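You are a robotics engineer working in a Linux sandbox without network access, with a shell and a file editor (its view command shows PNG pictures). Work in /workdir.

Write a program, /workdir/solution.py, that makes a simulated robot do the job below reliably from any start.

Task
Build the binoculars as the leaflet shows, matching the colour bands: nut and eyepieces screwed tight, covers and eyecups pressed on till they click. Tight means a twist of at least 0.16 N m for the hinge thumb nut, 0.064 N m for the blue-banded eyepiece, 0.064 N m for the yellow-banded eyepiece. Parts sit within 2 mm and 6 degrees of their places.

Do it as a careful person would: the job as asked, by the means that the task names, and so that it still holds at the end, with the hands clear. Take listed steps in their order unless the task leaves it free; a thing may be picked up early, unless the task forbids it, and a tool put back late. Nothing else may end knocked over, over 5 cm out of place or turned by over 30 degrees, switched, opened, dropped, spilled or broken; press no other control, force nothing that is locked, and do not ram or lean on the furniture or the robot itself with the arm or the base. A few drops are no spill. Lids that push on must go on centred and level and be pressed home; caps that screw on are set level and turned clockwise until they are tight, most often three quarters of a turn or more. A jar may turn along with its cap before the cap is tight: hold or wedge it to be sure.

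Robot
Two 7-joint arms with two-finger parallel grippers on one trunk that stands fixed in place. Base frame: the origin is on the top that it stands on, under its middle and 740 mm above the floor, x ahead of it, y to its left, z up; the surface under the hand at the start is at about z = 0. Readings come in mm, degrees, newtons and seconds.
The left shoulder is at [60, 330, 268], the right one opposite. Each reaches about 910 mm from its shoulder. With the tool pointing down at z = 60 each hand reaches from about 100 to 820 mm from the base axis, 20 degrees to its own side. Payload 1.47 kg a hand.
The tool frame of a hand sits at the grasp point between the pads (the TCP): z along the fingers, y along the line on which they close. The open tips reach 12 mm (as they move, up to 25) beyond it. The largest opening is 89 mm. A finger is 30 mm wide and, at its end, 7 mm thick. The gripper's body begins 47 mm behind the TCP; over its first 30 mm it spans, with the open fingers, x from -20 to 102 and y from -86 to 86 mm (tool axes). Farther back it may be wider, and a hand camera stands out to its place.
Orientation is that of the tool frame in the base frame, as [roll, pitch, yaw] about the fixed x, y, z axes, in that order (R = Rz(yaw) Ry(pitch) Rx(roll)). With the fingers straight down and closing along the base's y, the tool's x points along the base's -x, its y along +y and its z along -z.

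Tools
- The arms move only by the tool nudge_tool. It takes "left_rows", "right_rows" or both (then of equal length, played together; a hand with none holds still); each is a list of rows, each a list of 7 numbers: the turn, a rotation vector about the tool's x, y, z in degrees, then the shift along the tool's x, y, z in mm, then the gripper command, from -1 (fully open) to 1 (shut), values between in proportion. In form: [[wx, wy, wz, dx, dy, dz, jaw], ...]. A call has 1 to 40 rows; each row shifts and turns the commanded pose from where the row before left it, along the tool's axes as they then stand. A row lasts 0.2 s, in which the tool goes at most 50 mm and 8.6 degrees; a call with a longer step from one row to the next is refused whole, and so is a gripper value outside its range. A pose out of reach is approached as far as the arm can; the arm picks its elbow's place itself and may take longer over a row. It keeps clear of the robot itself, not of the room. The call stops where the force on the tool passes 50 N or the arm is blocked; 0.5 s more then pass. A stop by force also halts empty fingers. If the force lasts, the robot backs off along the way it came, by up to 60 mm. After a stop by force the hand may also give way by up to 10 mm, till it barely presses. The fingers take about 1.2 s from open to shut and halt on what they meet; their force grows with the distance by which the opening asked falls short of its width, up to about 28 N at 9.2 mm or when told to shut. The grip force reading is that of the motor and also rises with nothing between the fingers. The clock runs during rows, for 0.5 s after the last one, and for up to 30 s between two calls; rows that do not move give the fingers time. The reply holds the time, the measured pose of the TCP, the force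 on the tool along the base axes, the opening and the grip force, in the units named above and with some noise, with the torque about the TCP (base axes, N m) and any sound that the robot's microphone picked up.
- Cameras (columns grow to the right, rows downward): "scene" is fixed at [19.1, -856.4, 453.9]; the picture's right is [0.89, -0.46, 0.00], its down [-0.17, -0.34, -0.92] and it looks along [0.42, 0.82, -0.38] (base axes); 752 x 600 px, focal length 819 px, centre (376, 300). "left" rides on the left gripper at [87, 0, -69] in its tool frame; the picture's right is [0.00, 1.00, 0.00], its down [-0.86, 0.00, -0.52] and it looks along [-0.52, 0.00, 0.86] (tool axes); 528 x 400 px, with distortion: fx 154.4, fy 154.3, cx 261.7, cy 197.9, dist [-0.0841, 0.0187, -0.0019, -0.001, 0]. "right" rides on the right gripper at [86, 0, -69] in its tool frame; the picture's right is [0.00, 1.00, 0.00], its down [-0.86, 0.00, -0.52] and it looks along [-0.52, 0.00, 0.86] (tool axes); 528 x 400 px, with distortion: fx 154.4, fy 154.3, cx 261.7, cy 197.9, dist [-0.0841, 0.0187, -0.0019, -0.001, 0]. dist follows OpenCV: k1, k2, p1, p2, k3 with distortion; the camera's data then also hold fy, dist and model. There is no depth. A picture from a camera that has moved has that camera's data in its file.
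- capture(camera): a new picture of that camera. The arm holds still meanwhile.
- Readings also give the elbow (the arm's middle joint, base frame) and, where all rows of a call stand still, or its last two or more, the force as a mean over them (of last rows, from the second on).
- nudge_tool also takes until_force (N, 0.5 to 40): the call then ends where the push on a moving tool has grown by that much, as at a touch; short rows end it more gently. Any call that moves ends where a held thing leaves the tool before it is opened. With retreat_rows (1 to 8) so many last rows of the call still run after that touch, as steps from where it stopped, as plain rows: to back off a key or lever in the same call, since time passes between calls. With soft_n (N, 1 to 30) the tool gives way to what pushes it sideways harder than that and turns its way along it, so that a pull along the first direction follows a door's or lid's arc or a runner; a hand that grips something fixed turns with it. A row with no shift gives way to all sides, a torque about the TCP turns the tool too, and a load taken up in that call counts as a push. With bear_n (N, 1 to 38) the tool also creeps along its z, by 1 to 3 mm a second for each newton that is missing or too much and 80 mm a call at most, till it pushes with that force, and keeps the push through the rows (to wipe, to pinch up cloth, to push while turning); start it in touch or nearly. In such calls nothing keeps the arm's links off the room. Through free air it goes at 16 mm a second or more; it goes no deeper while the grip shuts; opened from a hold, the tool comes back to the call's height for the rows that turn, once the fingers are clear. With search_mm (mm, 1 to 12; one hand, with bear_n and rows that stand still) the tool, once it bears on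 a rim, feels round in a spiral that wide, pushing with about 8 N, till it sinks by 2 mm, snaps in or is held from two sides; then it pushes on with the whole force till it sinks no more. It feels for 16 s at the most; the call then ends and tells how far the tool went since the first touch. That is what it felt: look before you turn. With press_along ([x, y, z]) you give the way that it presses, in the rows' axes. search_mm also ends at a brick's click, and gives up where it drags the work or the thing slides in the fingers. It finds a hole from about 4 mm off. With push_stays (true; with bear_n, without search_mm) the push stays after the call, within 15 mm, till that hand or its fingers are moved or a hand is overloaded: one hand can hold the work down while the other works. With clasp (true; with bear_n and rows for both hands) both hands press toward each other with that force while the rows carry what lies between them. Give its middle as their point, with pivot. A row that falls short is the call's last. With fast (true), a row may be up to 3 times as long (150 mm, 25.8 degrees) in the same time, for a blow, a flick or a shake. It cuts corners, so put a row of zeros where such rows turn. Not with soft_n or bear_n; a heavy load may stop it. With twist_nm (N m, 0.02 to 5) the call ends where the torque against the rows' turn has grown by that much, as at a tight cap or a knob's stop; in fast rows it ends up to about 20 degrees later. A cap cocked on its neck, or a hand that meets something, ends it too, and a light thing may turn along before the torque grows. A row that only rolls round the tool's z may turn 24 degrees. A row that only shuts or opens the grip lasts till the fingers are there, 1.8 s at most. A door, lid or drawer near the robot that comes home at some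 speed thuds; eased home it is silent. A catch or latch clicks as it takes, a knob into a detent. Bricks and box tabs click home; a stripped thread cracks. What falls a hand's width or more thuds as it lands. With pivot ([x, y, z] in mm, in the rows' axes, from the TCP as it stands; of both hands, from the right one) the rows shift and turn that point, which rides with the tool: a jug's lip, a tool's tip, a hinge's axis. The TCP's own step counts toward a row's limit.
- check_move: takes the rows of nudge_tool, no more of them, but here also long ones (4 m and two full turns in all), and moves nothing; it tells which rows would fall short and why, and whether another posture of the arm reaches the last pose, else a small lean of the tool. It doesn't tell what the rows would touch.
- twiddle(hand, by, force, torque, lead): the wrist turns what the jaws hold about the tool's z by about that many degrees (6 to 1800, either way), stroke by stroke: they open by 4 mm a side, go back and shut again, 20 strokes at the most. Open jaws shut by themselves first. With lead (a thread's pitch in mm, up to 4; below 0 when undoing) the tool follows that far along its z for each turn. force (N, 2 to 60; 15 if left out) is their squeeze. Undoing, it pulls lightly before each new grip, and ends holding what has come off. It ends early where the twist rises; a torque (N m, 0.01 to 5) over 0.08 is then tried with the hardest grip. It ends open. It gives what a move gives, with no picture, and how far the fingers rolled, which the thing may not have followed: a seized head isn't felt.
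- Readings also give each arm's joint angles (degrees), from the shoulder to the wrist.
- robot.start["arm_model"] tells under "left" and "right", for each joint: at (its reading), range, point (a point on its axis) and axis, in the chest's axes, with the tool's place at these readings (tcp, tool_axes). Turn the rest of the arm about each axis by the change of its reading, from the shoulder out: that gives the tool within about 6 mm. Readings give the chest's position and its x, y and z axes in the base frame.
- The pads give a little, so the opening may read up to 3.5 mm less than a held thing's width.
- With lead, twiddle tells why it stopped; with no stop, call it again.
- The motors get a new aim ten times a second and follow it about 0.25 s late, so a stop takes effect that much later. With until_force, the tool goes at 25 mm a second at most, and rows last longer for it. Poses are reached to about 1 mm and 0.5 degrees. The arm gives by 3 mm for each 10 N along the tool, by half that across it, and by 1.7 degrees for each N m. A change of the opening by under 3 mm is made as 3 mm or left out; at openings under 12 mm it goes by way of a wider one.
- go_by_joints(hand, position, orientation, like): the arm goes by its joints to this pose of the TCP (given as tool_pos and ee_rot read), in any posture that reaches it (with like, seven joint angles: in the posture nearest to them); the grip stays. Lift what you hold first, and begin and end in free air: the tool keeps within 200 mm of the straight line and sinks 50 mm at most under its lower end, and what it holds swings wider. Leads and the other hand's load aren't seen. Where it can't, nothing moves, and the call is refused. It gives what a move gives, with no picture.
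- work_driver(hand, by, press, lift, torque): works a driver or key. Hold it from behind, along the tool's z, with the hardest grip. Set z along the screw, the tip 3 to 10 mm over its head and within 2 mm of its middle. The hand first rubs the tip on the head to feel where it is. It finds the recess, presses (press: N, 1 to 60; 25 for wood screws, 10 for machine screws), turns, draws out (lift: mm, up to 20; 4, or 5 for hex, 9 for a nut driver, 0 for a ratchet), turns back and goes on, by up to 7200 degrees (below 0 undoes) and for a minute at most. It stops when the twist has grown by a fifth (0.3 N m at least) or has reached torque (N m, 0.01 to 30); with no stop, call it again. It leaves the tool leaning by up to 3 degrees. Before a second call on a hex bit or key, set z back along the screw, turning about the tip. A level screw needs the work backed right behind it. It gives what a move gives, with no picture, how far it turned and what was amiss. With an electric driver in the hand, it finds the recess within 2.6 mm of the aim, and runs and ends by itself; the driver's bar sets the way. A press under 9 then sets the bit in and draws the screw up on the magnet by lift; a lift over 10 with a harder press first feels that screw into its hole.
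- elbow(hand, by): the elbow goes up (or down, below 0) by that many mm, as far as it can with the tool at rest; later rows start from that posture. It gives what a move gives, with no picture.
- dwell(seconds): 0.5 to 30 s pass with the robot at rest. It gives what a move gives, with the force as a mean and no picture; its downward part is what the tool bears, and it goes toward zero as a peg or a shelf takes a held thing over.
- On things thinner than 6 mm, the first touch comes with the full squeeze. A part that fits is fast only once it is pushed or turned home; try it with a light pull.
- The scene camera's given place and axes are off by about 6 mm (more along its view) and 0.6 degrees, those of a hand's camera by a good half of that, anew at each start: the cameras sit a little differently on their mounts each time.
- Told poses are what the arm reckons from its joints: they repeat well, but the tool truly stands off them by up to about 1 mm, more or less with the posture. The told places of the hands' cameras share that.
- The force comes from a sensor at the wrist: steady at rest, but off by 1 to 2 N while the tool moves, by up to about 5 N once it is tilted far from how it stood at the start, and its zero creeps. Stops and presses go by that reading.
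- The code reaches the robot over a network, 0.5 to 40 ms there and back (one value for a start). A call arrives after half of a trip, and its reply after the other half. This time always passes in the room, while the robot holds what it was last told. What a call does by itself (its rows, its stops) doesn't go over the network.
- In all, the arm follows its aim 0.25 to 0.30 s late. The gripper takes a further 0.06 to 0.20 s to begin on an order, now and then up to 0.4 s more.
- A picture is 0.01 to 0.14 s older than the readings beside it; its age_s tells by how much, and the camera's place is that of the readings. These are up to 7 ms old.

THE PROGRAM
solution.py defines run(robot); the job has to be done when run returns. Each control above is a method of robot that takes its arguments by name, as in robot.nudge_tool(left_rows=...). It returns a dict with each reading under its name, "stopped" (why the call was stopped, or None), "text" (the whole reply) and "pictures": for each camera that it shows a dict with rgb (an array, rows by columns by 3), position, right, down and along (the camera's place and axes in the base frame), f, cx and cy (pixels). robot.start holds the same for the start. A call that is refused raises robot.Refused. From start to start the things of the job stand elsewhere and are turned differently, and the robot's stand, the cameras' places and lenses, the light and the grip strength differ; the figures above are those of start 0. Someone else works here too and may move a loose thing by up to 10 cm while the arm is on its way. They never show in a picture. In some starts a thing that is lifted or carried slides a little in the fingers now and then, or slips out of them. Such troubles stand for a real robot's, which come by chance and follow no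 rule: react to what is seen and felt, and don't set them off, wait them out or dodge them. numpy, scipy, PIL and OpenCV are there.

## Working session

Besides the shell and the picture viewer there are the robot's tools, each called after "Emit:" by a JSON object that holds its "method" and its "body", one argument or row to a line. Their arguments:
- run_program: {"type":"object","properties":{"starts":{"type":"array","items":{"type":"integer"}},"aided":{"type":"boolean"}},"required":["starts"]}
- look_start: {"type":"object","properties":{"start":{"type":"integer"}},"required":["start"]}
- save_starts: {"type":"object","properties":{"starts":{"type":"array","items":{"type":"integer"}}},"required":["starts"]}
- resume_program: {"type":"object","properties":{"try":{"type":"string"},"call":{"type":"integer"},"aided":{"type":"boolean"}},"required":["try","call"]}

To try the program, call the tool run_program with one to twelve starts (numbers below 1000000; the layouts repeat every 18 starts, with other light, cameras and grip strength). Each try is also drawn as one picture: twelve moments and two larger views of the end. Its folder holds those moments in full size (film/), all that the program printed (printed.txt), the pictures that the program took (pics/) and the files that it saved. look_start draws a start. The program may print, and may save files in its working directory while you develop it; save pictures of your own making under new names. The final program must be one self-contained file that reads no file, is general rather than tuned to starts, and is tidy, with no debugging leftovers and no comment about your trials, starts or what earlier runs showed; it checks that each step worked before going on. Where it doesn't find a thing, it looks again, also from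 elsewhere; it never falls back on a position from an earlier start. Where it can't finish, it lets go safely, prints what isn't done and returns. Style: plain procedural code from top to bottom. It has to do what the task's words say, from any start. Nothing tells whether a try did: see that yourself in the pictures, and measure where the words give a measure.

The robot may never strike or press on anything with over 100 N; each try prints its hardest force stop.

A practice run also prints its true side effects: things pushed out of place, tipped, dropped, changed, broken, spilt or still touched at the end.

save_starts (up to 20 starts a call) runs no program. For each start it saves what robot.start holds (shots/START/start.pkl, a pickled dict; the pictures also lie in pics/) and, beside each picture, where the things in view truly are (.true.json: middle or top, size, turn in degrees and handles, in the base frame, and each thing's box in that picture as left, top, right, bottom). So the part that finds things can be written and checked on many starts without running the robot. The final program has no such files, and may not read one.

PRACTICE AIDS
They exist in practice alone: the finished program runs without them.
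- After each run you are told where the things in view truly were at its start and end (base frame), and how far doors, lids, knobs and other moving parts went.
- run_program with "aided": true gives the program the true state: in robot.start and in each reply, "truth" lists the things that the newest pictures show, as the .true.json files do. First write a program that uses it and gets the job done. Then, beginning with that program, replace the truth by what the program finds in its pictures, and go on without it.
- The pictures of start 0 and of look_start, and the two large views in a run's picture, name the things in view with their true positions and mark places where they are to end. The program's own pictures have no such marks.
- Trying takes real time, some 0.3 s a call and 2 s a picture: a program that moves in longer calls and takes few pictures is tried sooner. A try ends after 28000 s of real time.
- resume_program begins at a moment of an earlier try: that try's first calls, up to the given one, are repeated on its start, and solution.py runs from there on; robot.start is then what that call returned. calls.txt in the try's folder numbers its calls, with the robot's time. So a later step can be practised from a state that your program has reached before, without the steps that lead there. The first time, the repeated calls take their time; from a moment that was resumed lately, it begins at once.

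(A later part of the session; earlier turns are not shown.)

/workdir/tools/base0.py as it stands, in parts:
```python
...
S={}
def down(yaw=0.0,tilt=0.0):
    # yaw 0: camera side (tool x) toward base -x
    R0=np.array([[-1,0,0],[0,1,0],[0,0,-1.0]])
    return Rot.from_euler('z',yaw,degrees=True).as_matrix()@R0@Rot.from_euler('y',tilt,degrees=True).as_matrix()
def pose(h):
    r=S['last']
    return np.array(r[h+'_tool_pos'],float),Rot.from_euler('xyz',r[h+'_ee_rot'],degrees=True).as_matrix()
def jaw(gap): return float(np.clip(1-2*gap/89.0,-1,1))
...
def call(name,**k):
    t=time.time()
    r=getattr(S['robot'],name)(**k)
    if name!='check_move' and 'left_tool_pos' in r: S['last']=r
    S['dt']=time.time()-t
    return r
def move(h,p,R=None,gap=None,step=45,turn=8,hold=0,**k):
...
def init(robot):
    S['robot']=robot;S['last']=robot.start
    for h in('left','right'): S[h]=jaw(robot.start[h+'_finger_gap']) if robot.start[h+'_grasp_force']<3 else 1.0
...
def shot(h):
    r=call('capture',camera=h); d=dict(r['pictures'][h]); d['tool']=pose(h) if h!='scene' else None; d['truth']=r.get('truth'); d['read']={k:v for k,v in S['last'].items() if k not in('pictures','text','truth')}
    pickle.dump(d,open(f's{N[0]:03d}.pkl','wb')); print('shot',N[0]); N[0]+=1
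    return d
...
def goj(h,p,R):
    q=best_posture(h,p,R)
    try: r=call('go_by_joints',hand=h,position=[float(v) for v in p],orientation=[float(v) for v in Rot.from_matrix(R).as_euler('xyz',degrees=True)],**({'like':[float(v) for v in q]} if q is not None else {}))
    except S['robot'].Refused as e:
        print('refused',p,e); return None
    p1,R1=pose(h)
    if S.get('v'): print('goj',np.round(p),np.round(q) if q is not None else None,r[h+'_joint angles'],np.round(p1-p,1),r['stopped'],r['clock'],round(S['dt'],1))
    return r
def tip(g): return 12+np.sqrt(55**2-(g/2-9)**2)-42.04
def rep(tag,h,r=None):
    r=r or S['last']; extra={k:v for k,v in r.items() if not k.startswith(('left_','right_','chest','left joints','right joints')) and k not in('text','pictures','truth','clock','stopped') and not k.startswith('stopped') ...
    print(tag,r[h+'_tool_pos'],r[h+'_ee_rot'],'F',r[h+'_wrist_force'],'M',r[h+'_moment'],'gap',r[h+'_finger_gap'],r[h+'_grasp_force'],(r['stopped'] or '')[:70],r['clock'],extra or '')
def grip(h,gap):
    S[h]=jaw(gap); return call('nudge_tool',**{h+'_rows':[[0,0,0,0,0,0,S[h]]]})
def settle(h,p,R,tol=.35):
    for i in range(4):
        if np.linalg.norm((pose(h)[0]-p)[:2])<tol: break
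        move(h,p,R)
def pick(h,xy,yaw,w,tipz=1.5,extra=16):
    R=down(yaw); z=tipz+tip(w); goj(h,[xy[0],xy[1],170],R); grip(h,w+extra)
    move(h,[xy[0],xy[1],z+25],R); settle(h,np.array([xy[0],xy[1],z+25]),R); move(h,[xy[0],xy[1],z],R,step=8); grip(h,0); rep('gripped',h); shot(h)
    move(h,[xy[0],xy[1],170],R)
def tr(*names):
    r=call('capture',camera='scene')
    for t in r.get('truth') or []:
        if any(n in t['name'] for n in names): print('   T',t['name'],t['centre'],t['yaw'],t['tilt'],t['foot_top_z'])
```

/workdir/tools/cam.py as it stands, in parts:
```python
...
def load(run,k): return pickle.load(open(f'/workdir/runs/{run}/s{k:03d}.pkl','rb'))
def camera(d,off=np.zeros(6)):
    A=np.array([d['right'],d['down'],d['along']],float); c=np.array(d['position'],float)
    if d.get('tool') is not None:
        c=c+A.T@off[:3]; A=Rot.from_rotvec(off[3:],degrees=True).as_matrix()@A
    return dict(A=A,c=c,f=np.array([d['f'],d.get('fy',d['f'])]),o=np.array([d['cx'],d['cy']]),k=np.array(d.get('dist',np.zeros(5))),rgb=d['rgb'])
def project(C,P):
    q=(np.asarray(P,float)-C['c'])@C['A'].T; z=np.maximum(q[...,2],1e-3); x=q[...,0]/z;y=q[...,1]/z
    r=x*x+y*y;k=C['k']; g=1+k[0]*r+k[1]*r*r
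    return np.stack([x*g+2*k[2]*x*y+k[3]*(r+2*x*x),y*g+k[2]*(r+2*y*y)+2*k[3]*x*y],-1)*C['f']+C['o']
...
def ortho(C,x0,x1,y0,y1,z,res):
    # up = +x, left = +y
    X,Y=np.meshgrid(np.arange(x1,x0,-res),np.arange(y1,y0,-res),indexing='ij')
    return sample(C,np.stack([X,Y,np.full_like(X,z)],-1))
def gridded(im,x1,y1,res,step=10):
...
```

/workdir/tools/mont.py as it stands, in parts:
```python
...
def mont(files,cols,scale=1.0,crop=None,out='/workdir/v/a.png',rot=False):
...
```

```bash
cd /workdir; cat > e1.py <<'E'
def run(robot):
    init(robot)
    h='right'
    def roll(deg,per,pitch,**k):
        n=int(round(abs(deg)/per)); a=deg/n
        return call('nudge_tool',**{h+'_rows':[[0,0,a,0,0,pitch*a/360,S[h]]]*n},**k)
    S[h]=jaw(32)
    print(robot.start['right_joint angles'])
    for i in range(3):
        roll(-285,24,0); grip(h,0); r=roll(285,19,1.25,twist_nm=.08); rep('stroke',h); print(r['right_joint angles'][6]); grip(h,32)
        if r['stopped']: break
    tr('nut')
    roll(-200,24,0); grip(h,0)
    for i in range(26):
        r=roll(6,3,1.25); print(i,r['right_joint angles'][6],r['right_moment'],r['right_wrist_force'],r['right_tool_pos'][2],[ (k,v) for k,v in r.items() if 'sound' in k or 'hear' in k])
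    tr('nut','body'); print(r['text'])
E
cat tools/base0.py tools/ik.py e1.py > solution.py
```

```text
(no output)
```

Emit:
{"method": "resume_program", "body": {
  "try": "runs/006_start1",
  "call": 68,
  "aided": true
}}

```text
start 1: the program crashed; ended at 168 s after 14 calls; force stops 0; side effects: none; picture: runs/008_start1/film.png
truly, at the start (base frame, mm): hinge collar middle [411.0, 106.0, 7.0], turned -173.0 degrees; red hinge ring middle [243.0, -137.0, 5.0], turned -106.0 degrees; mounted prism middle [230.0, 337.0, 10.0], turned 45.0 degrees; bare prism middle [339.0, 224.0, 10.0], turned 158.0 degrees; dioptre ring middle [451.0, 231.0, 5.0], turned 139.0 degrees; mounted prism middle [169.0, 34.0, 10.0], turned -142.0 degrees; bare prism middle [488.0, -193.0, 10.0], turned -122.0 degrees; dioptre ring middle [182.0, -310.0, 5.0], turned 130.0 degrees; hinge thumb nut middle [297.0, -174.0, 7.0], turned 153.0 degrees; blue-banded prism cover middle [449.0, 393.0, 29.0], turned 72.0 degrees; blue-banded eyepiece middle [232.0, 123.0, 12.0], turned 79.0 degrees; rubber eyecup middle [405.0, -119.0, 9.0], turned -32.0 degrees; yellow-banded prism cover middle [365.0, -356.0, 29.0], turned 43.0 degrees; yellow-banded eyepiece middle [174.0, -132.0, 12.0], turned -62.0 degrees; rubber eyecup middle [397.0, -37.0, 9.0], turned 160.0 degrees; binocular body middle [316.0, 0.0, 57.0], turned -90.0 degrees
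truly, at the end (base frame, mm): hinge collar middle [316.0, 1.0, 79.0], turned -175.0 degrees; red hinge ring middle [315.0, 1.0, 91.0], turned -107.0 degrees; mounted prism middle [230.0, 337.0, 10.0], turned 45.0 degrees; bare prism middle [339.0, 224.0, 10.0], turned 158.0 degrees; dioptre ring middle [451.0, 231.0, 5.0], turned 139.0 degrees; mounted prism middle [169.0, 34.0, 10.0], turned -142.0 degrees; bare prism middle [488.0, -193.0, 10.0], turned -122.0 degrees; dioptre ring middle [182.0, -310.0, 5.0], turned 130.0 degrees; hinge thumb nut middle [316.0, 1.0, 104.0], turned 20.0 degrees; blue-banded prism cover middle [449.0, 393.0, 29.0], turned 72.0 degrees; blue-banded eyepiece middle [232.0, 123.0, 12.0], turned 79.0 degrees; rubber eyecup middle [405.0, -119.0, 9.0], turned -32.0 degrees; yellow-banded prism cover middle [365.0, -356.0, 29.0], turned 43.0 degrees; yellow-banded eyepiece middle [174.0, -132.0, 12.0], turned -62.0 degrees; rubber eyecup middle [397.0, -37.0, 9.0], turned 160.0 degrees; binocular body middle [316.0, 1.0, 57.0], turned -90.0 degrees
[25.5, -1.1, 26.9, 136.1, 0.6, 45.6, 142.3]
stroke [314.7, -0.0, 124.6] [179.6, -0.3, -90.4] F [0.5, -0.2, 0.1] M [0.03, 0.08, -0.02] gap 23.6 27.8  147.1 
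142.0
stroke [314.8, -0.1, 123.0] [179.7, -0.7, -90.3] F [1.2, 0.5, 0.3] M [-0.03, 0.02, 0.0] gap 23.6 28.0  157.2 
142.5
stroke [314.6, -0.1, 121.4] [179.6, -0.7, -90.1] F [0.9, -0.4, 0.1] M [0.01, 0.05, 0.03] gap 23.6 27.8  166.5 
142.4
   T hinge thumb nut [316.0, 1.0, 104.0] 20.0 0 [97.0, 111.0]
Traceback (most recent call last):
  File "solution.py", line 129, in run
    roll(-200,24,0); grip(h,0)
    ~~~~^^^^^^^^^^^
  File "solution.py", line 122, in roll
    return call('nudge_tool',**{h+'_rows':[[0,0,a,0,0,pitch*a/360,S[h]]]*n},**k)
  File "solution.py", line 22, in call
    r=getattr(S['robot'],name)(**k)
Refused: row 1 steps farther than a row can; nothing moved
```

```bash
cd /workdir; tail -4 runs/008_start1/calls.txt; python3 - <<'E'
s=open('e1.py').read()
s=s.replace("int(round(abs(deg)/per))","int(np.ceil(abs(deg)/per))").replace("range(3)","range(0)")
open('e1.py','w').write(s)
E
cat tools/base0.py tools/ik.py e1.py > solution.py
```

```text
78 162.5 s nudge_tool
79 166.5 s nudge_tool
80 167.4 s nudge_tool
81 167.5 s capture
```

Emit:
{"method": "resume_program", "body": {
  "try": "runs/008_start1",
  "call": 80,
  "aided": true
}}

```text
start 1: the program ran to its end; ended at 197 s after 30 calls; force stops 0; side effects: bn nut is still touched; picture: runs/009_start1/film.png
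truly, at the start (base frame, mm): hinge collar middle [411.0, 106.0, 7.0], turned -173.0 degrees; red hinge ring middle [243.0, -137.0, 5.0], turned -106.0 degrees; mounted prism middle [230.0, 337.0, 10.0], turned 45.0 degrees; bare prism middle [339.0, 224.0, 10.0], turned 158.0 degrees; dioptre ring middle [451.0, 231.0, 5.0], turned 139.0 degrees; mounted prism middle [169.0, 34.0, 10.0], turned -142.0 degrees; bare prism middle [488.0, -193.0, 10.0], turned -122.0 degrees; dioptre ring middle [182.0, -310.0, 5.0], turned 130.0 degrees; hinge thumb nut middle [297.0, -174.0, 7.0], turned 153.0 degrees; blue-banded prism cover middle [449.0, 393.0, 29.0], turned 72.0 degrees; blue-banded eyepiece middle [232.0, 123.0, 12.0], turned 79.0 degrees; rubber eyecup middle [405.0, -119.0, 9.0], turned -32.0 degrees; yellow-banded prism cover middle [365.0, -356.0, 29.0], turned 43.0 degrees; yellow-banded eyepiece middle [174.0, -132.0, 12.0], turned -62.0 degrees; rubber eyecup middle [397.0, -37.0, 9.0], turned 160.0 degrees; binocular body middle [316.0, 0.0, 57.0], turned -90.0 degrees
truly, at the end (base frame, mm): hinge collar middle [315.0, 0.0, 80.0], turned -175.0 degrees; red hinge ring middle [315.0, 0.0, 92.0], turned -107.0 degrees; mounted prism middle [230.0, 337.0, 10.0], turned 45.0 degrees; bare prism middle [339.0, 224.0, 10.0], turned 158.0 degrees; dioptre ring middle [451.0, 231.0, 5.0], turned 139.0 degrees; mounted prism middle [169.0, 34.0, 10.0], turned -142.0 degrees; bare prism middle [488.0, -193.0, 10.0], turned -122.0 degrees; dioptre ring middle [182.0, -310.0, 5.0], turned 130.0 degrees; hinge thumb nut middle [315.0, 0.0, 104.0], turned -136.0 degrees; blue-banded prism cover middle [449.0, 393.0, 29.0], turned 72.0 degrees; blue-banded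 eyepiece middle [232.0, 123.0, 12.0], turned 79.0 degrees; rubber eyecup middle [405.0, -119.0, 9.0], turned -32.0 degrees; yellow-banded prism cover middle [365.0, -356.0, 29.0], turned 43.0 degrees; yellow-banded eyepiece middle [174.0, -132.0, 12.0], turned -62.0 degrees; rubber eyecup middle [397.0, -37.0, 9.0], turned 160.0 degrees; binocular body middle [315.0, 0.0, 57.0], turned -90.0 degrees
[25.5, -0.5, 26.8, 136.4, 0.2, 44.8, 142.5]
   T hinge thumb nut [316.0, 1.0, 104.0] 20.0 0 [97.0, 111.0]
0 -51.6 [-0.03, 0.03, 0.02] [0.0, 0.4, 0.0] 121.1 []
1 -45.6 [-0.04, 0.05, 0.01] [0.4, 0.4, -0.1] 121.1 []
2 -39.5 [-0.05, 0.11, 0.03] [0.8, 0.5, -0.3] 121.1 []
3 -33.6 [0.02, 0.05, 0.03] [0.4, 0.1, -0.1] 121.1 []
4 -27.4 [-0.06, 0.08, 0.03] [0.3, 0.6, 0.0] 121.0 []
5 -21.9 [0.01, 0.09, 0.01] [0.6, 0.0, 0.1] 121.0 []
6 -15.6 [0.1, 0.05, 0.02] [0.1, -0.6, 0.3] 121.0 []
7 -9.6 [-0.02, 0.09, 0.02] [0.7, 0.3, 0.0] 121.0 []
8 -3.8 [0.03, 0.08, 0.01] [0.5, -0.1, 0.1] 121.0 []
9 2.2 [-0.01, 0.06, 0.02] [0.4, 0.1, -0.4] 120.9 []
10 8.0 [-0.02, 0.07, 0.0] [0.5, 0.3, -0.2] 120.9 []
11 14.1 [0.0, 0.13, 0.01] [1.0, 0.0, -0.3] 120.9 []
12 20.0 [0.07, 0.14, -0.02] [-0.6, 0.7, -0.1] 120.8 []
13 26.0 [0.11, 0.09, 0.02] [0.3, -0.1, 0.2] 120.9 []
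14 32.1 [0.04, 0.14, 0.02] [0.4, -0.2, -0.1] 120.8 []
15 38.2 [0.22, 0.07, 0.01] [0.6, -0.5, 0.0] 120.8 []
16 44.1 [0.0, 0.04, 0.01] [0.2, 0.1, -0.4] 120.7 []
17 50.4 [0.02, 0.03, 0.0] [0.2, -0.2, -0.5] 120.8 []
18 56.2 [0.03, 0.0, 0.02] [0.3, 0.3, -0.3] 121.0 []
19 62.4 [0.07, 0.0, 0.02] [0.5, 1.3, -0.2] 121.1 []
20 68.4 [0.02, 0.02, 0.02] [0.7, 0.2, 0.0] 121.1 []
21 74.0 [0.01, 0.03, 0.02] [0.7, 0.5, -0.2] 121.3 []
22 80.1 [0.11, 0.1, 0.02] [1.0, 1.2, -0.3] 121.5 []
23 86.4 [0.04, -0.02, 0.02] [0.4, 0.4, -0.2] 121.5 []
24 92.5 [0.01, 0.01, 0.03] [0.6, 0.3, -0.2] 121.6 []
25 98.6 [0.01, 0.03, 0.01] [0.6, 0.5, -0.2] 121.3 []
   T hinge thumb nut [315.0, 0.0, 104.0] -136.0 0 [97.0, 111.0]
   T binocular body [315.0, 0.0, 57.0] -90.0 0 [8.0, 106.0]
clock: 197.4
left_tool_pos: [250.3, 520.2, 279.8]
left_ee_rot: [180.0, -0.1, -120.1]
left_wrist_force: [0.5, -0.1, -0.1]
left_moment: [0.01, 0.05, 0.01]
left_finger_gap: 25.6
left_grasp_force: 0.0
left_joint angles: [9.2, -56.2, -35.9, 141.8, -29.1, 88.9, -132.2]
left_elbow: [-152.2, 396.0, 466.1]
right_tool_pos: [314.0, 0.4, 121.3]
right_ee_rot: [179.4, -0.1, -46.4]
right_wrist_force: [0.6, 0.5, -0.2]
right_moment: [0.01, 0.03, 0.01]
right_finger_gap: 23.9
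right_grasp_force: 28.0
right_joint angles: [25.7, -0.6, 26.7, 136.6, 0.4, 44.6, 98.6]
right_elbow: [89.0, -290.1, 562.0]
right joints allow a turn about the tool's z of: [70.0, -270.0]
chest position: [-0.1, -0.0, 267.9]
chest axes: [[1.0, 0.0, 0.0], [0.0, 1.0, 0.0], [0.0, 0.0, 1.0]]
```

```bash
cd /workdir
cat > e1.py <<'E'
def run(robot):
    init(robot)
    h='right'
    def roll(deg,per,pitch,**k):
        n=int(np.ceil(abs(deg)/per)); a=deg/n
        return call('nudge_tool',**{h+'_rows':[[0,0,a,0,0,pitch*a/360,S[h]]]*n},**k)
    def snd(r): return [l for l in r['text'].split('\n') if not l.startswith(('left','right','chest','clock'))]
    grip(h,32)
    for i in range(6):
        roll(-140-S['last']['right_joint angles'][6],24,0); p,R=pose(h); move(h,[315,0,123.0],Rot.from_rotvec(np.cross(R[:,2],[0,0,-1])).as_matrix()@R)
        grip(h,0); r=roll(285,12,1.0,twist_nm=.06); rep('stroke',h); print(r['right_joint angles'][6],snd(r)); tr('nut')
        if r['stopped']: break
        grip(h,32)
    for i in range(16):
        r=roll(4,2,1.0); print(i,r['right_joint angles'][6],r['right_moment'],r['right_wrist_force'],r['right_tool_pos'][2],snd(r))
        if i%4==3: tr('nut')
    tr('nut','body')
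E
cat tools/base0.py tools/ik.py e1.py > solution.py; tail -2 runs/009_start1/calls.txt
```

```text
109 197.4 s nudge_tool
110 197.4 s capture
```

Emit:
{"method": "resume_program", "body": {
  "try": "runs/009_start1",
  "call": 109,
  "aided": true
}}

```text
start 1: the program ran to its end; ended at 222 s after 27 calls; force stops 0; side effects: bn nut is still touched; picture: runs/010_start1/film.png
truly, at the start (base frame, mm): hinge collar middle [411.0, 106.0, 7.0], turned -173.0 degrees; red hinge ring middle [243.0, -137.0, 5.0], turned -106.0 degrees; mounted prism middle [230.0, 337.0, 10.0], turned 45.0 degrees; bare prism middle [339.0, 224.0, 10.0], turned 158.0 degrees; dioptre ring middle [451.0, 231.0, 5.0], turned 139.0 degrees; mounted prism middle [169.0, 34.0, 10.0], turned -142.0 degrees; bare prism middle [488.0, -193.0, 10.0], turned -122.0 degrees; dioptre ring middle [182.0, -310.0, 5.0], turned 130.0 degrees; hinge thumb nut middle [297.0, -174.0, 7.0], turned 153.0 degrees; blue-banded prism cover middle [449.0, 393.0, 29.0], turned 72.0 degrees; blue-banded eyepiece middle [232.0, 123.0, 12.0], turned 79.0 degrees; rubber eyecup middle [405.0, -119.0, 9.0], turned -32.0 degrees; yellow-banded prism cover middle [365.0, -356.0, 29.0], turned 43.0 degrees; yellow-banded eyepiece middle [174.0, -132.0, 12.0], turned -62.0 degrees; rubber eyecup middle [397.0, -37.0, 9.0], turned 160.0 degrees; binocular body middle [316.0, 0.0, 57.0], turned -90.0 degrees
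truly, at the end (base frame, mm): hinge collar middle [316.0, 1.0, 79.0], turned -177.0 degrees; red hinge ring middle [316.0, 0.0, 91.0], turned -112.0 degrees; mounted prism middle [230.0, 337.0, 10.0], turned 45.0 degrees; bare prism middle [339.0, 224.0, 10.0], turned 158.0 degrees; dioptre ring middle [451.0, 231.0, 5.0], turned 139.0 degrees; mounted prism middle [169.0, 34.0, 10.0], turned -142.0 degrees; bare prism middle [488.0, -193.0, 10.0], turned -122.0 degrees; dioptre ring middle [182.0, -310.0, 5.0], turned 130.0 degrees; hinge thumb nut middle [316.0, 0.0, 103.0], turned 145.0 degrees; blue-banded prism cover middle [449.0, 393.0, 29.0], turned 72.0 degrees; blue-banded eyepiece middle [232.0, 123.0, 12.0], turned 79.0 degrees; rubber eyecup middle [405.0, -119.0, 9.0], turned -32.0 degrees; yellow-banded prism cover middle [365.0, -356.0, 29.0], turned 43.0 degrees; yellow-banded eyepiece middle [174.0, -132.0, 12.0], turned -62.0 degrees; rubber eyecup middle [397.0, -37.0, 9.0], turned 160.0 degrees; binocular body middle [316.0, 0.0, 57.0], turned -91.0 degrees
stroke [315.7, -0.9, 122.8] [-179.8, 0.1, 128.6] F [-0.5, 0.9, -0.7] M [-0.05, -0.01, -0.06] gap 23.6 27.5 stopped in row 7 (right hand): the torque grew by the amount asked; th 205.9 
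-76.9 ['stopped in row 7 (right hand): the torque grew by the amount asked; the commanded pose is now the measured one']
   T hinge thumb nut [316.0, 0.0, 103.0] 163.0 0 [96.0, 110.0]
0 -73.0 [-0.03, 0.03, 0.08] [-0.2, 0.3, -0.4] 122.8 []
1 -69.3 [0.01, 0.06, 0.15] [0.2, -0.1, -0.1] 122.7 []
2 -65.3 [-0.02, 0.02, 0.18] [-0.1, 0.0, -0.2] 122.7 []
3 -61.3 [0.03, 0.04, 0.28] [0.2, -0.3, -0.2] 122.7 []
   T hinge thumb nut [316.0, 0.0, 103.0] 150.0 0 [96.0, 110.0]
4 -57.3 [-0.05, 0.01, 0.3] [0.0, 0.3, -0.5] 122.7 []
5 -53.4 [-0.01, 0.05, 0.26] [0.2, 0.1, -0.4] 122.7 []
6 -49.3 [-0.05, 0.0, 0.25] [-0.1, 0.2, -0.4] 122.7 []
7 -45.5 [0.0, 0.07, 0.22] [0.0, -0.3, -0.3] 122.7 []
   T hinge thumb nut [316.0, 0.0, 103.0] 146.0 0 [96.0, 110.0]
8 -41.1 [-0.01, 0.07, 0.16] [0.2, 0.0, -0.2] 122.6 []
9 -37.2 [-0.02, 0.03, 0.16] [0.1, 0.1, -0.5] 122.6 []
10 -33.4 [-0.03, 0.02, 0.15] [-0.6, 0.0, -0.3] 122.6 []
11 -29.4 [-0.07, 0.04, 0.14] [0.1, 0.5, -0.3] 122.6 []
   T hinge thumb nut [316.0, 0.0, 103.0] 146.0 0 [96.0, 110.0]
12 -25.5 [-0.02, 0.15, 0.11] [-1.7, 0.4, 0.5] 122.7 []
13 -21.2 [-0.08, 0.07, 0.19] [-0.3, 0.4, -0.4] 122.7 []
14 -17.5 [-0.02, 0.12, 0.27] [-1.8, 0.8, -0.1] 122.7 []
15 -13.6 [-0.01, 0.06, 0.25] [-0.4, 0.2, -0.2] 122.8 []
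   T hinge thumb nut [316.0, 0.0, 103.0] 145.0 0 [96.0, 110.0]
   T hinge thumb nut [316.0, 0.0, 103.0] 145.0 0 [96.0, 110.0]
   T binocular body [316.0, 0.0, 57.0] -91.0 0 [8.0, 105.0]
```

```bash
cd /workdir
cat >> tools/base0.py <<'E'
def snd(r): return [l[:90] for l in r['text'].split('\n') if not l.startswith(('left_','right_','chest','clock','left joints','right joints'))]
E
cat > e1.py <<'E'
def run(robot):
    init(robot)
    B={'left':np.array([317.1,0.8]),'right':np.array([315.1,-0.85])}; SG={'left':1,'right':-1}
    h='right'; grip(h,34); p,R=pose(h); move(h,p+[0,0,50],R); goj('right',[250,-520,280],down(-60))
    for h,xy,yaw,w,tipz,off,seat,name in [('left',(169,34),128,42,10.5,6,(-1.4,35.6),'mounted'),('right',(230,337),-45,42,10.5,6,(-1.4,-35.6),'mounted'),('right',(488,-193),-122,20,7,0,(8.7,-45.8),'bare'),('left',(339,224),158,20,7,0,(8.7,45.8),'bare')]:
        o='left' if h=='right' else 'right'
        if abs(pose(o)[0][1])<500: goj(o,[100,SG[o]*620,280],down(SG[o]*90))
        if h=='right' and name=='mounted': goj(o,[100,SG[o]*620,280],down(SG[o]*90))
        pick(h,np.array(xy)+B[h]-[316,0]+off*down(yaw)[:2,0],yaw,w,tipz)
        R=down(SG[h]*90); z0=tip(w)+tipz
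        p=np.r_[B[h]+seat+off*R[:2,0],92+z0]; goj(h,p+[0,0,45],R); move(h,p,R); settle(h,p,R); rep('above',h); shot(h)
        move(h,p-[0,0,35],R,step=2,until_force=4); rep('down',h)
        tr(name)
        grip(h,w+8)
        move(h,p+[0,0,45],R); tr(name); shot(h)
E
cat tools/base0.py tools/ik.py e1.py > solution.py; grep -n capture runs/010_start1/calls.txt | tail -7
```

```text
81:81 167.5 s capture
115:115 206.0 s capture
120:120 209.9 s capture
125:125 213.8 s capture
130:130 217.7 s capture
135:135 221.6 s capture
136:136 221.7 s capture
```

Emit:
{"method": "resume_program", "body": {
  "try": "runs/010_start1",
  "call": 119,
  "aided": true
}}

```text
start 1: the program ran to its end; ended at 312 s after 89 calls; force stops 0; side effects: none; picture: runs/011_start1/film.png
truly, at the start (base frame, mm): hinge collar middle [411.0, 106.0, 7.0], turned -173.0 degrees; red hinge ring middle [243.0, -137.0, 5.0], turned -106.0 degrees; mounted prism middle [230.0, 337.0, 10.0], turned 45.0 degrees; bare prism middle [339.0, 224.0, 10.0], turned 158.0 degrees; dioptre ring middle [451.0, 231.0, 5.0], turned 139.0 degrees; mounted prism middle [169.0, 34.0, 10.0], turned -142.0 degrees; bare prism middle [488.0, -193.0, 10.0], turned -122.0 degrees; dioptre ring middle [182.0, -310.0, 5.0], turned 130.0 degrees; hinge thumb nut middle [297.0, -174.0, 7.0], turned 153.0 degrees; blue-banded prism cover middle [449.0, 393.0, 29.0], turned 72.0 degrees; blue-banded eyepiece middle [232.0, 123.0, 12.0], turned 79.0 degrees; rubber eyecup middle [405.0, -119.0, 9.0], turned -32.0 degrees; yellow-banded prism cover middle [365.0, -356.0, 29.0], turned 43.0 degrees; yellow-banded eyepiece middle [174.0, -132.0, 12.0], turned -62.0 degrees; rubber eyecup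 middle [397.0, -37.0, 9.0], turned 160.0 degrees; binocular body middle [316.0, 0.0, 57.0], turned -90.0 degrees
truly, at the end (base frame, mm): hinge collar middle [316.0, 1.0, 79.0], turned -176.0 degrees; red hinge ring middle [316.0, 1.0, 91.0], turned -109.0 degrees; mounted prism middle [315.0, -35.0, 73.0], turned 0.0 degrees; bare prism middle [326.0, 46.0, 93.0], turned 90.0 degrees; dioptre ring middle [451.0, 231.0, 5.0], turned 139.0 degrees; mounted prism middle [315.0, 37.0, 73.0], turned 180.0 degrees; bare prism middle [324.0, -46.0, 93.0], turned -90.0 degrees; hinge thumb nut middle [316.0, 1.0, 103.0], turned 150.0 degrees; blue-banded eyepiece middle [232.0, 123.0, 12.0], turned 79.0 degrees; rubber eyecup middle [405.0, -119.0, 9.0], turned -32.0 degrees; yellow-banded prism cover middle [365.0, -356.0, 29.0], turned 43.0 degrees; yellow-banded eyepiece middle [174.0, -132.0, 12.0], turned -62.0 degrees; rubber eyecup middle [397.0, -37.0, 9.0], turned 160.0 degrees; binocular body middle [316.0, 1.0, 57.0], turned -90.0 degrees; binocular leaflet middle [601.0, 58.0, 133.0], turned -90.0 degrees
 [315.4, 30.4, 126.5] [-180.0, 0.0, -89.9] F [-0.1, 0.1, -0.4] M [-0.01, -0.03, 0.0] gap 42.0 26.9  231.6 
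shot 1
down [315.3, 30.6, 96.7] [180.0, 0.0, -90.4] F [-0.2, 0.0, 1.1] M [0.02, 0.0, 0.01] gap 42.0 26.6 stopped in row 17 (left hand): the force on the tool changed by as muc 235.7 
   T mounted prism [230.0, 337.0, 10.0] 45.0 0 [0.0, 20.0]
   T mounted prism [315.0, 36.0, 73.0] 179.0 0 [63.0, 83.0]
   T mounted prism [230.0, 337.0, 10.0] 45.0 0 [0.0, 20.0]
   T mounted prism [315.0, 36.0, 73.0] 179.0 0 [63.0, 83.0]
shot 2
gripped [224.3, 340.4, 34.7] [-180.0, 0.0, 135.0] F [0.2, 0.2, -0.1] M [0.0, 0.04, 0.0] gap 42.0 27.3  254.7 
shot 3
above [313.7, -30.3, 126.0] [179.9, 0.1, 89.9] F [0.5, 0.1, -0.4] M [-0.01, 0.07, 0.01] gap 42.0 27.0  259.7 
shot 4
down [314.3, -29.6, 98.5] [-179.7, -0.2, 90.4] F [0.4, -0.1, 0.3] M [0.01, 0.09, 0.01] gap 42.0 27.4 stopped in row 17 (right hand): the force on the tool changed by as mu 263.7 
   T mounted prism [315.0, -35.0, 73.0] 0.0 1 [63.0, 83.0]
   T mounted prism [315.0, 37.0, 73.0] 180.0 0 [63.0, 83.0]
   T mounted prism [315.0, -35.0, 73.0] 0.0 0 [63.0, 83.0]
   T mounted prism [315.0, 37.0, 73.0] 180.0 0 [63.0, 83.0]
shot 5
gripped [486.7, -194.1, 31.3] [-179.8, -0.1, 58.2] F [0.4, 0.0, -0.8] M [0.0, 0.06, 0.0] gap 19.9 28.4  274.0 
shot 6
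above [324.1, -46.1, 124.2] [180.0, 0.4, 90.4] F [0.3, -0.1, -0.8] M [0.02, 0.04, 0.0] gap 19.9 27.3  281.8 
shot 7
down [323.5, -46.4, 114.7] [-180.0, 0.2, 90.2] F [0.5, 1.6, -0.1] M [0.02, 0.03, 0.0] gap 19.9 27.6 stopped in row 7 (right hand): the force on the tool changed by as muc 283.8 
   T bare prism [339.0, 224.0, 10.0] 158.0 0 [0.0, 20.0]
   T bare prism [324.0, -46.0, 93.0] -90.0 0 [83.0, 103.0]
   T bare prism [339.0, 224.0, 10.0] 158.0 0 [0.0, 20.0]
   T bare prism [324.0, -46.0, 93.0] -90.0 0 [83.0, 103.0]
shot 8
gripped [339.7, 224.9, 31.9] [-179.9, 0.0, -22.1] F [-0.1, -0.3, 0.5] M [0.0, -0.04, 0.01] gap 19.9 27.6  300.6 
shot 9
above [326.1, 46.6, 123.6] [179.9, 0.1, -89.8] F [0.1, 0.3, 0.0] M [-0.05, -0.01, 0.0] gap 19.9 28.2  306.9 
shot 10
down [325.9, 46.5, 116.3] [179.9, 0.1, -90.3] F [-0.2, 0.0, 0.4] M [0.02, -0.04, 0.02] gap 19.9 27.3 stopped in row 7 (left hand): the force on the tool changed by as much 308.8 
   T bare prism [326.0, 46.0, 93.0] 90.0 0 [83.0, 103.0]
   T bare prism [324.0, -46.0, 93.0] -90.0 0 [83.0, 103.0]
   T bare prism [326.0, 46.0, 93.0] 90.0 0 [83.0, 103.0]
   T bare prism [324.0, -46.0, 93.0] -90.0 0 [83.0, 103.0]
shot 11
```

```bash
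cd /workdir
python3 - <<'E'
import sys; sys.path.insert(0,'tools')
from cam import *; from mont import mont
off=np.array([0.49,1.2,-7.4,0.1,0.26,-0.12]); B=np.array([317.1,0.76,0])
ims=[]
for k,z in [(0,6),(5,6),(1,6),(9,6)]:
    C=camera(load('005_start1',k),off); C['c']=C['c']-B
    ims.append(gridded(ortho(C,-60,60,-115,115,z,.33),60,115,.33,20))
mont(ims,2)
E
```

```text
(no output)
```

View /workdir/v/a.png

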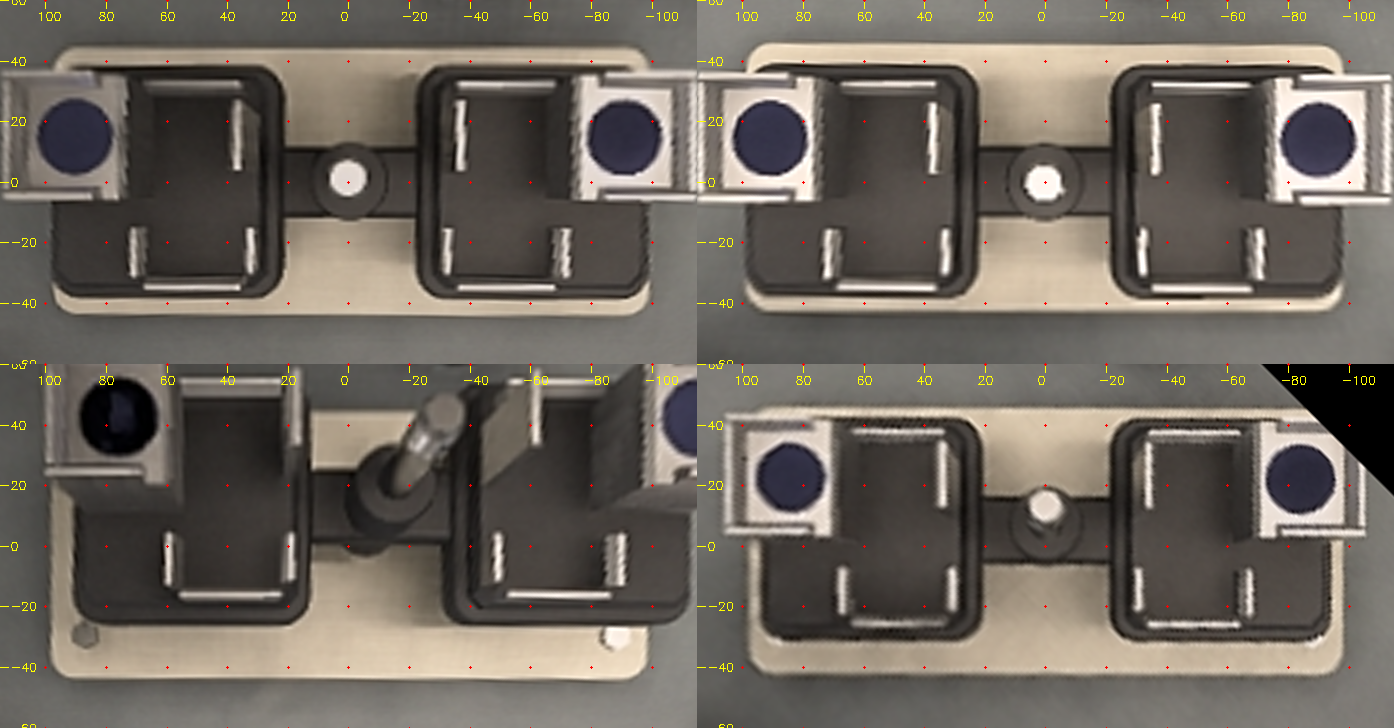

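```bash
cd /workdir; mkdir -p src; cat > tools/cal2.py <<'E'
import sys; sys.path.insert(0,'/workdir/tools')
from cam import *; from mont import mont
from scipy.optimize import least_squares
from scipy.ndimage import gaussian_filter1d as G, map_coordinates
np.set_printoptions(precision=2,suppress=True,linewidth=160)
def seg(a,b,n):
    a=np.array(a,float);b=np.array(b,float); t=np.linspace(0,1,n)[:,None]; return a+(b-a)*t,np.tile((b-a)/np.linalg.norm(b-a),(n,1))
def circ(c,r,n):
    a=np.arange(n)*2*np.pi/n; return np.array(c)+r*np.c_[np.cos(a),np.sin(a),0*a],np.c_[-np.sin(a),np.cos(a),0*a]
def rev(s,f=True): return (s[0],-s[1]) if f else s
def cat(L): return np.vstack([l[0] for l in L]),np.vstack([l[1] for l in L])
# orientation: seen from the camera the dark side lies to the left of the tangent (counter-clockwise round dark things from above)
def body(g):
    return cat([circ([g[0],s*g[1],83],g[2],24) for s in(1,-1)]+[seg([g[3],*[(25,45),(-45,-25)][k][:1],g[5]],[g[3],[(25,45),(-45,-25)][k][1],g[5]],8) for k in(0,1)]+[seg([g[4],a,g[5]],[g[4],b,g[5]],12) for a,b in((66,25),(-25,-66))])
def plate(g):
    return cat([seg([g[6],70,g[8]],[g[6],-70,g[8]],20),seg([g[7],-85,g[8]],[g[7],85,g[8]],20)])
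def fingers(g,gap):
    L=[];h=gap/2+g[12];t=g[9]
    for s in(1,-1):
        L+=[rev(e,s<0) for e in [seg([g[10],s*h,t-25],[g[10],s*h,t-6],8),seg([g[10]+5,s*h,t],[g[11]-5,s*h,t],10),seg([g[11],s*(h+1.5),t],[g[11],s*(h+g[13]-1.5),t],5),seg([g[11],s*(h+g[13]),t-4],[g[11],s*(h+g[13]),t-10],6)]]
    return cat(L)
def hits(C,P,T,reach):
    uv=project(C,P); t=project(C,P+.1*T)-uv; n=np.c_[-t[:,1],t[:,0]]/np.linalg.norm(t,axis=1)[:,None]
    s=np.arange(-reach-2,reach+2.01,.1); q=uv[:,None]+s[None,:,None]*n[:,None]
    g=cv2.remap(C['rgb'].astype(np.float32)[...,:2].mean(2),q[...,0].astype(np.float32),q[...,1].astype(np.float32),cv2.INTER_CUBIC)
    d=G(g,7,axis=1,order=1)[:,20:-20]*10; k=d.argmax(1); ok=(d.max(1)>3)&(k>0)&(k<d.shape[1]-1)&(uv[:,1]>8)&(uv[:,0]>8)&(uv[:,0]<520)
    return uv+s[20:-20][k][:,None]*n,n,ok
sets=[('005_start1',[0,2,3,4,5,7,8,9],(316,0)),('005_start1',[10,12,13,14,15,17,18,19],(316,0)),('004_start0',[0,1,3,5,6,7],(316,-50))]
if __name__=='__main__':
  D=[[load(run,k) for k in ks] for run,ks,B in sets]
  x=np.r_[0.5,1.2,-7.4,0,0,0, 2,-.5,8.3,0,0,0, 1.7,-1.5,2,0,0,0, 317,0.8,0,0, 315,-.8,0,0, 317,-50,0,0, 8.8,57.3,7.7,29.5,-29.5,56,45,-43,6, 12,-15,15,0,7]
  def pts(x,s,d):
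    b=x[18+4*s:22+4*s]; g=x[30:]; R=Rot.from_euler('z',b[2],degrees=True).as_matrix()
    P,T=body(g); P2,T2=plate(g); P3,T3=fingers(g,88.8); p,Rt=d['tool']
    return np.vstack([P@R.T+[b[0],b[1],0],P2+[b[0]+b[3],b[1],0],P3@Rt.T+p]),np.vstack([T@R.T,T2,T3@Rt.T])
  for reach in (5,3,2,1.5,1.5):
    obs=[(s,d,hits(camera(d,x[6*s:6*s+6]),*pts(x,s,d),reach)) for s in range(3) for d in D[s]]
    def f(x):
        o=[((project(camera(d,x[6*s:6*s+6]),pts(x,s,d)[0])-uv)*n).sum(1)[ok] for s,d,(uv,n,ok) in obs]
        return np.r_[np.concatenate(o),(x[:18].reshape(3,6)*[.05,.05,.05,.5,.5,.5]).ravel(),x[[21,25,29]]]
    r=least_squares(f,x,loss='soft_l1',f_scale=.3); x=r.x
  print(x[:18].reshape(3,6),'\n',x[18:30],'\n',x[30:],np.median(abs(r.fun)))
  pickle.dump(x,open('/workdir/v/cal.pkl','wb'))
  ims=[]
  for s,d,(uv,n,ok) in [obs[0],obs[11]]:
    im=cv2.resize(d['rgb'],None,fx=3,fy=3,interpolation=cv2.INTER_CUBIC); q=project(camera(d,x[6*s:6*s+6]),pts(x,s,d)[0])
    for a,o in zip(q,ok): cv2.circle(im,tuple(np.round(a*3+1).astype(int)),1,(0,255,0) if o else (255,0,0),-1)
    ims.append(im[:900,420:1170])
  mont(ims,2)
E
python3 tools/cal2.py
```

```text
[[ 0.01  2.34 -7.27 -0.04 -0.01 -0.21]
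 [ 2.   -0.76  7.53  0.29 -0.   -0.34]
 [ 2.72 -0.99  1.72  0.09 -0.16  0.13]] 
 [-1432.68     4.39    -0.12     0.08 -1434.73     3.45    -0.14     0.   -1432.46   -54.84     0.16    -0.08] 
 [1758.7    57.53    7.8  1778.65 1720.48   57.62 1794.02 1706.83    8.78   36.28  -44.79   -5.52   10.5    14.58] 0.2541426787828396
```

View /workdir/v/a.png

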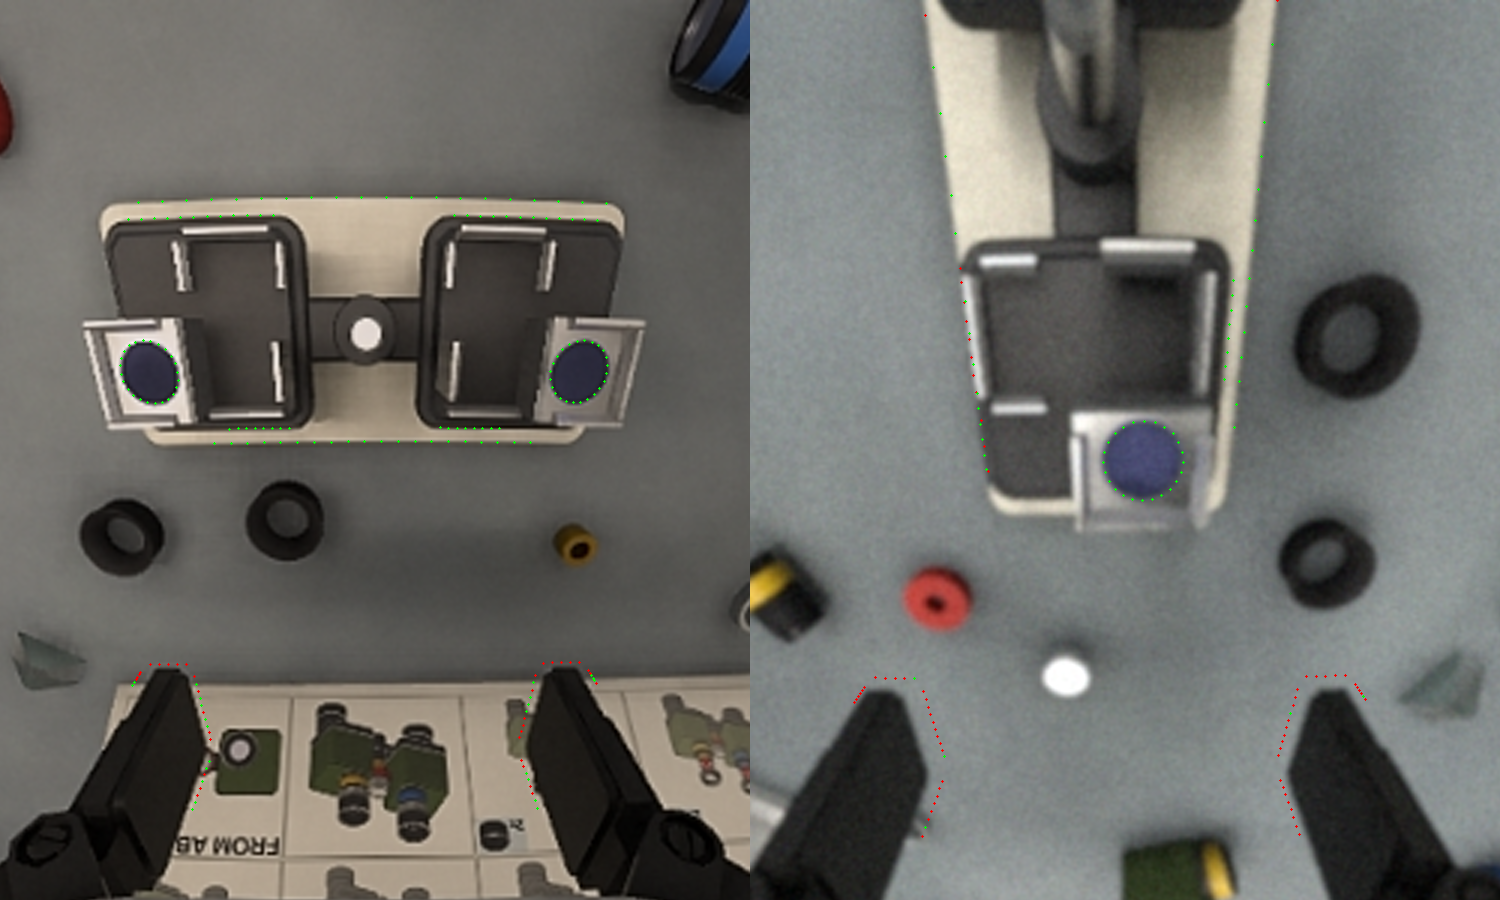

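```bash
cd /workdir; sed -i 's/L+=\[rev(e,s<0)/L+=[rev(e,s>0)/; s/x\[\[21,25,29\]\]\]/x[[21,25,29]],5*(x[33]+x[34]),5*x[42]]/' tools/cal2.py; python3 tools/cal2.py
```

```text
[[ 0.27  2.55 -7.74  0.    0.05 -0.14]
 [ 2.37 -0.67  7.89  0.18  0.08 -0.23]
 [ 1.94 -1.54  0.6   0.4  -0.25 -0.17]] 
 [316.94   0.74  -0.08   0.01 314.85  -0.83  -0.08  -0.05 317.03 -49.8   -0.03   0.04] 
 [  9.09  57.6    7.81  29.48 -29.48  55.8   44.45 -42.68   9.1    9.88 -14.07  14.95   0.05   7.37] 0.3022988038328995
```

View /workdir/v/a.png

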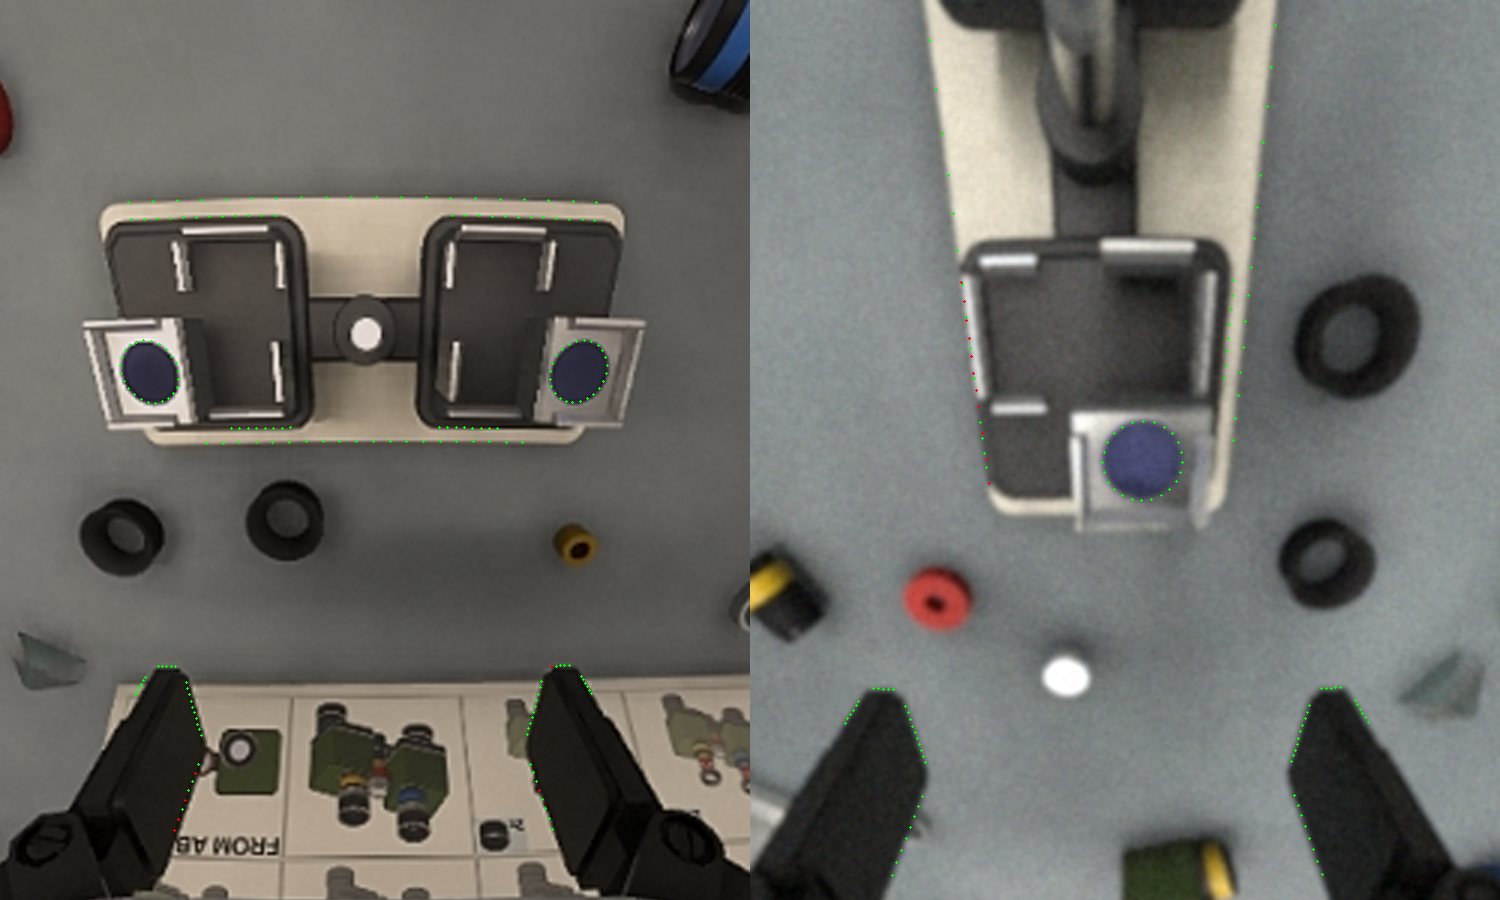

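```bash
cd /workdir
python3 - <<'E'
import sys,json; sys.path.insert(0,'tools')
from cam import *; from mont import mont
from PIL import Image
ims=[]
for s in range(18):
    im=np.array(Image.open(f'shots/{s}/pics/000_scene.png').convert('RGB'))
    for t in json.load(open(f'shots/{s}/pics/000_scene.true.json'))['things']:
        if 'cover' in t['name']:
            b=t['box']; c=((b[0]+b[2])/2,(b[1]+b[3])/2); w=max(b[2]-b[0],b[3]-b[1])*1.1
            if w<48: continue
            M=np.array([[190/w,0,95-c[0]*190/w],[0,190/w,95-c[1]*190/w]]); a=cv2.warpAffine(im,M,(190,190),flags=cv2.INTER_CUBIC)
            cv2.putText(a,f"{s} {t['name'][0]} {t['yaw']:.0f}",(2,14),0,.5,(255,255,0),1); ims.append(a)
mont(ims,8)
E
```

```text
Traceback (most recent call last):
  File "<stdin>", line 9, in <module>
KeyError: 'box'
```

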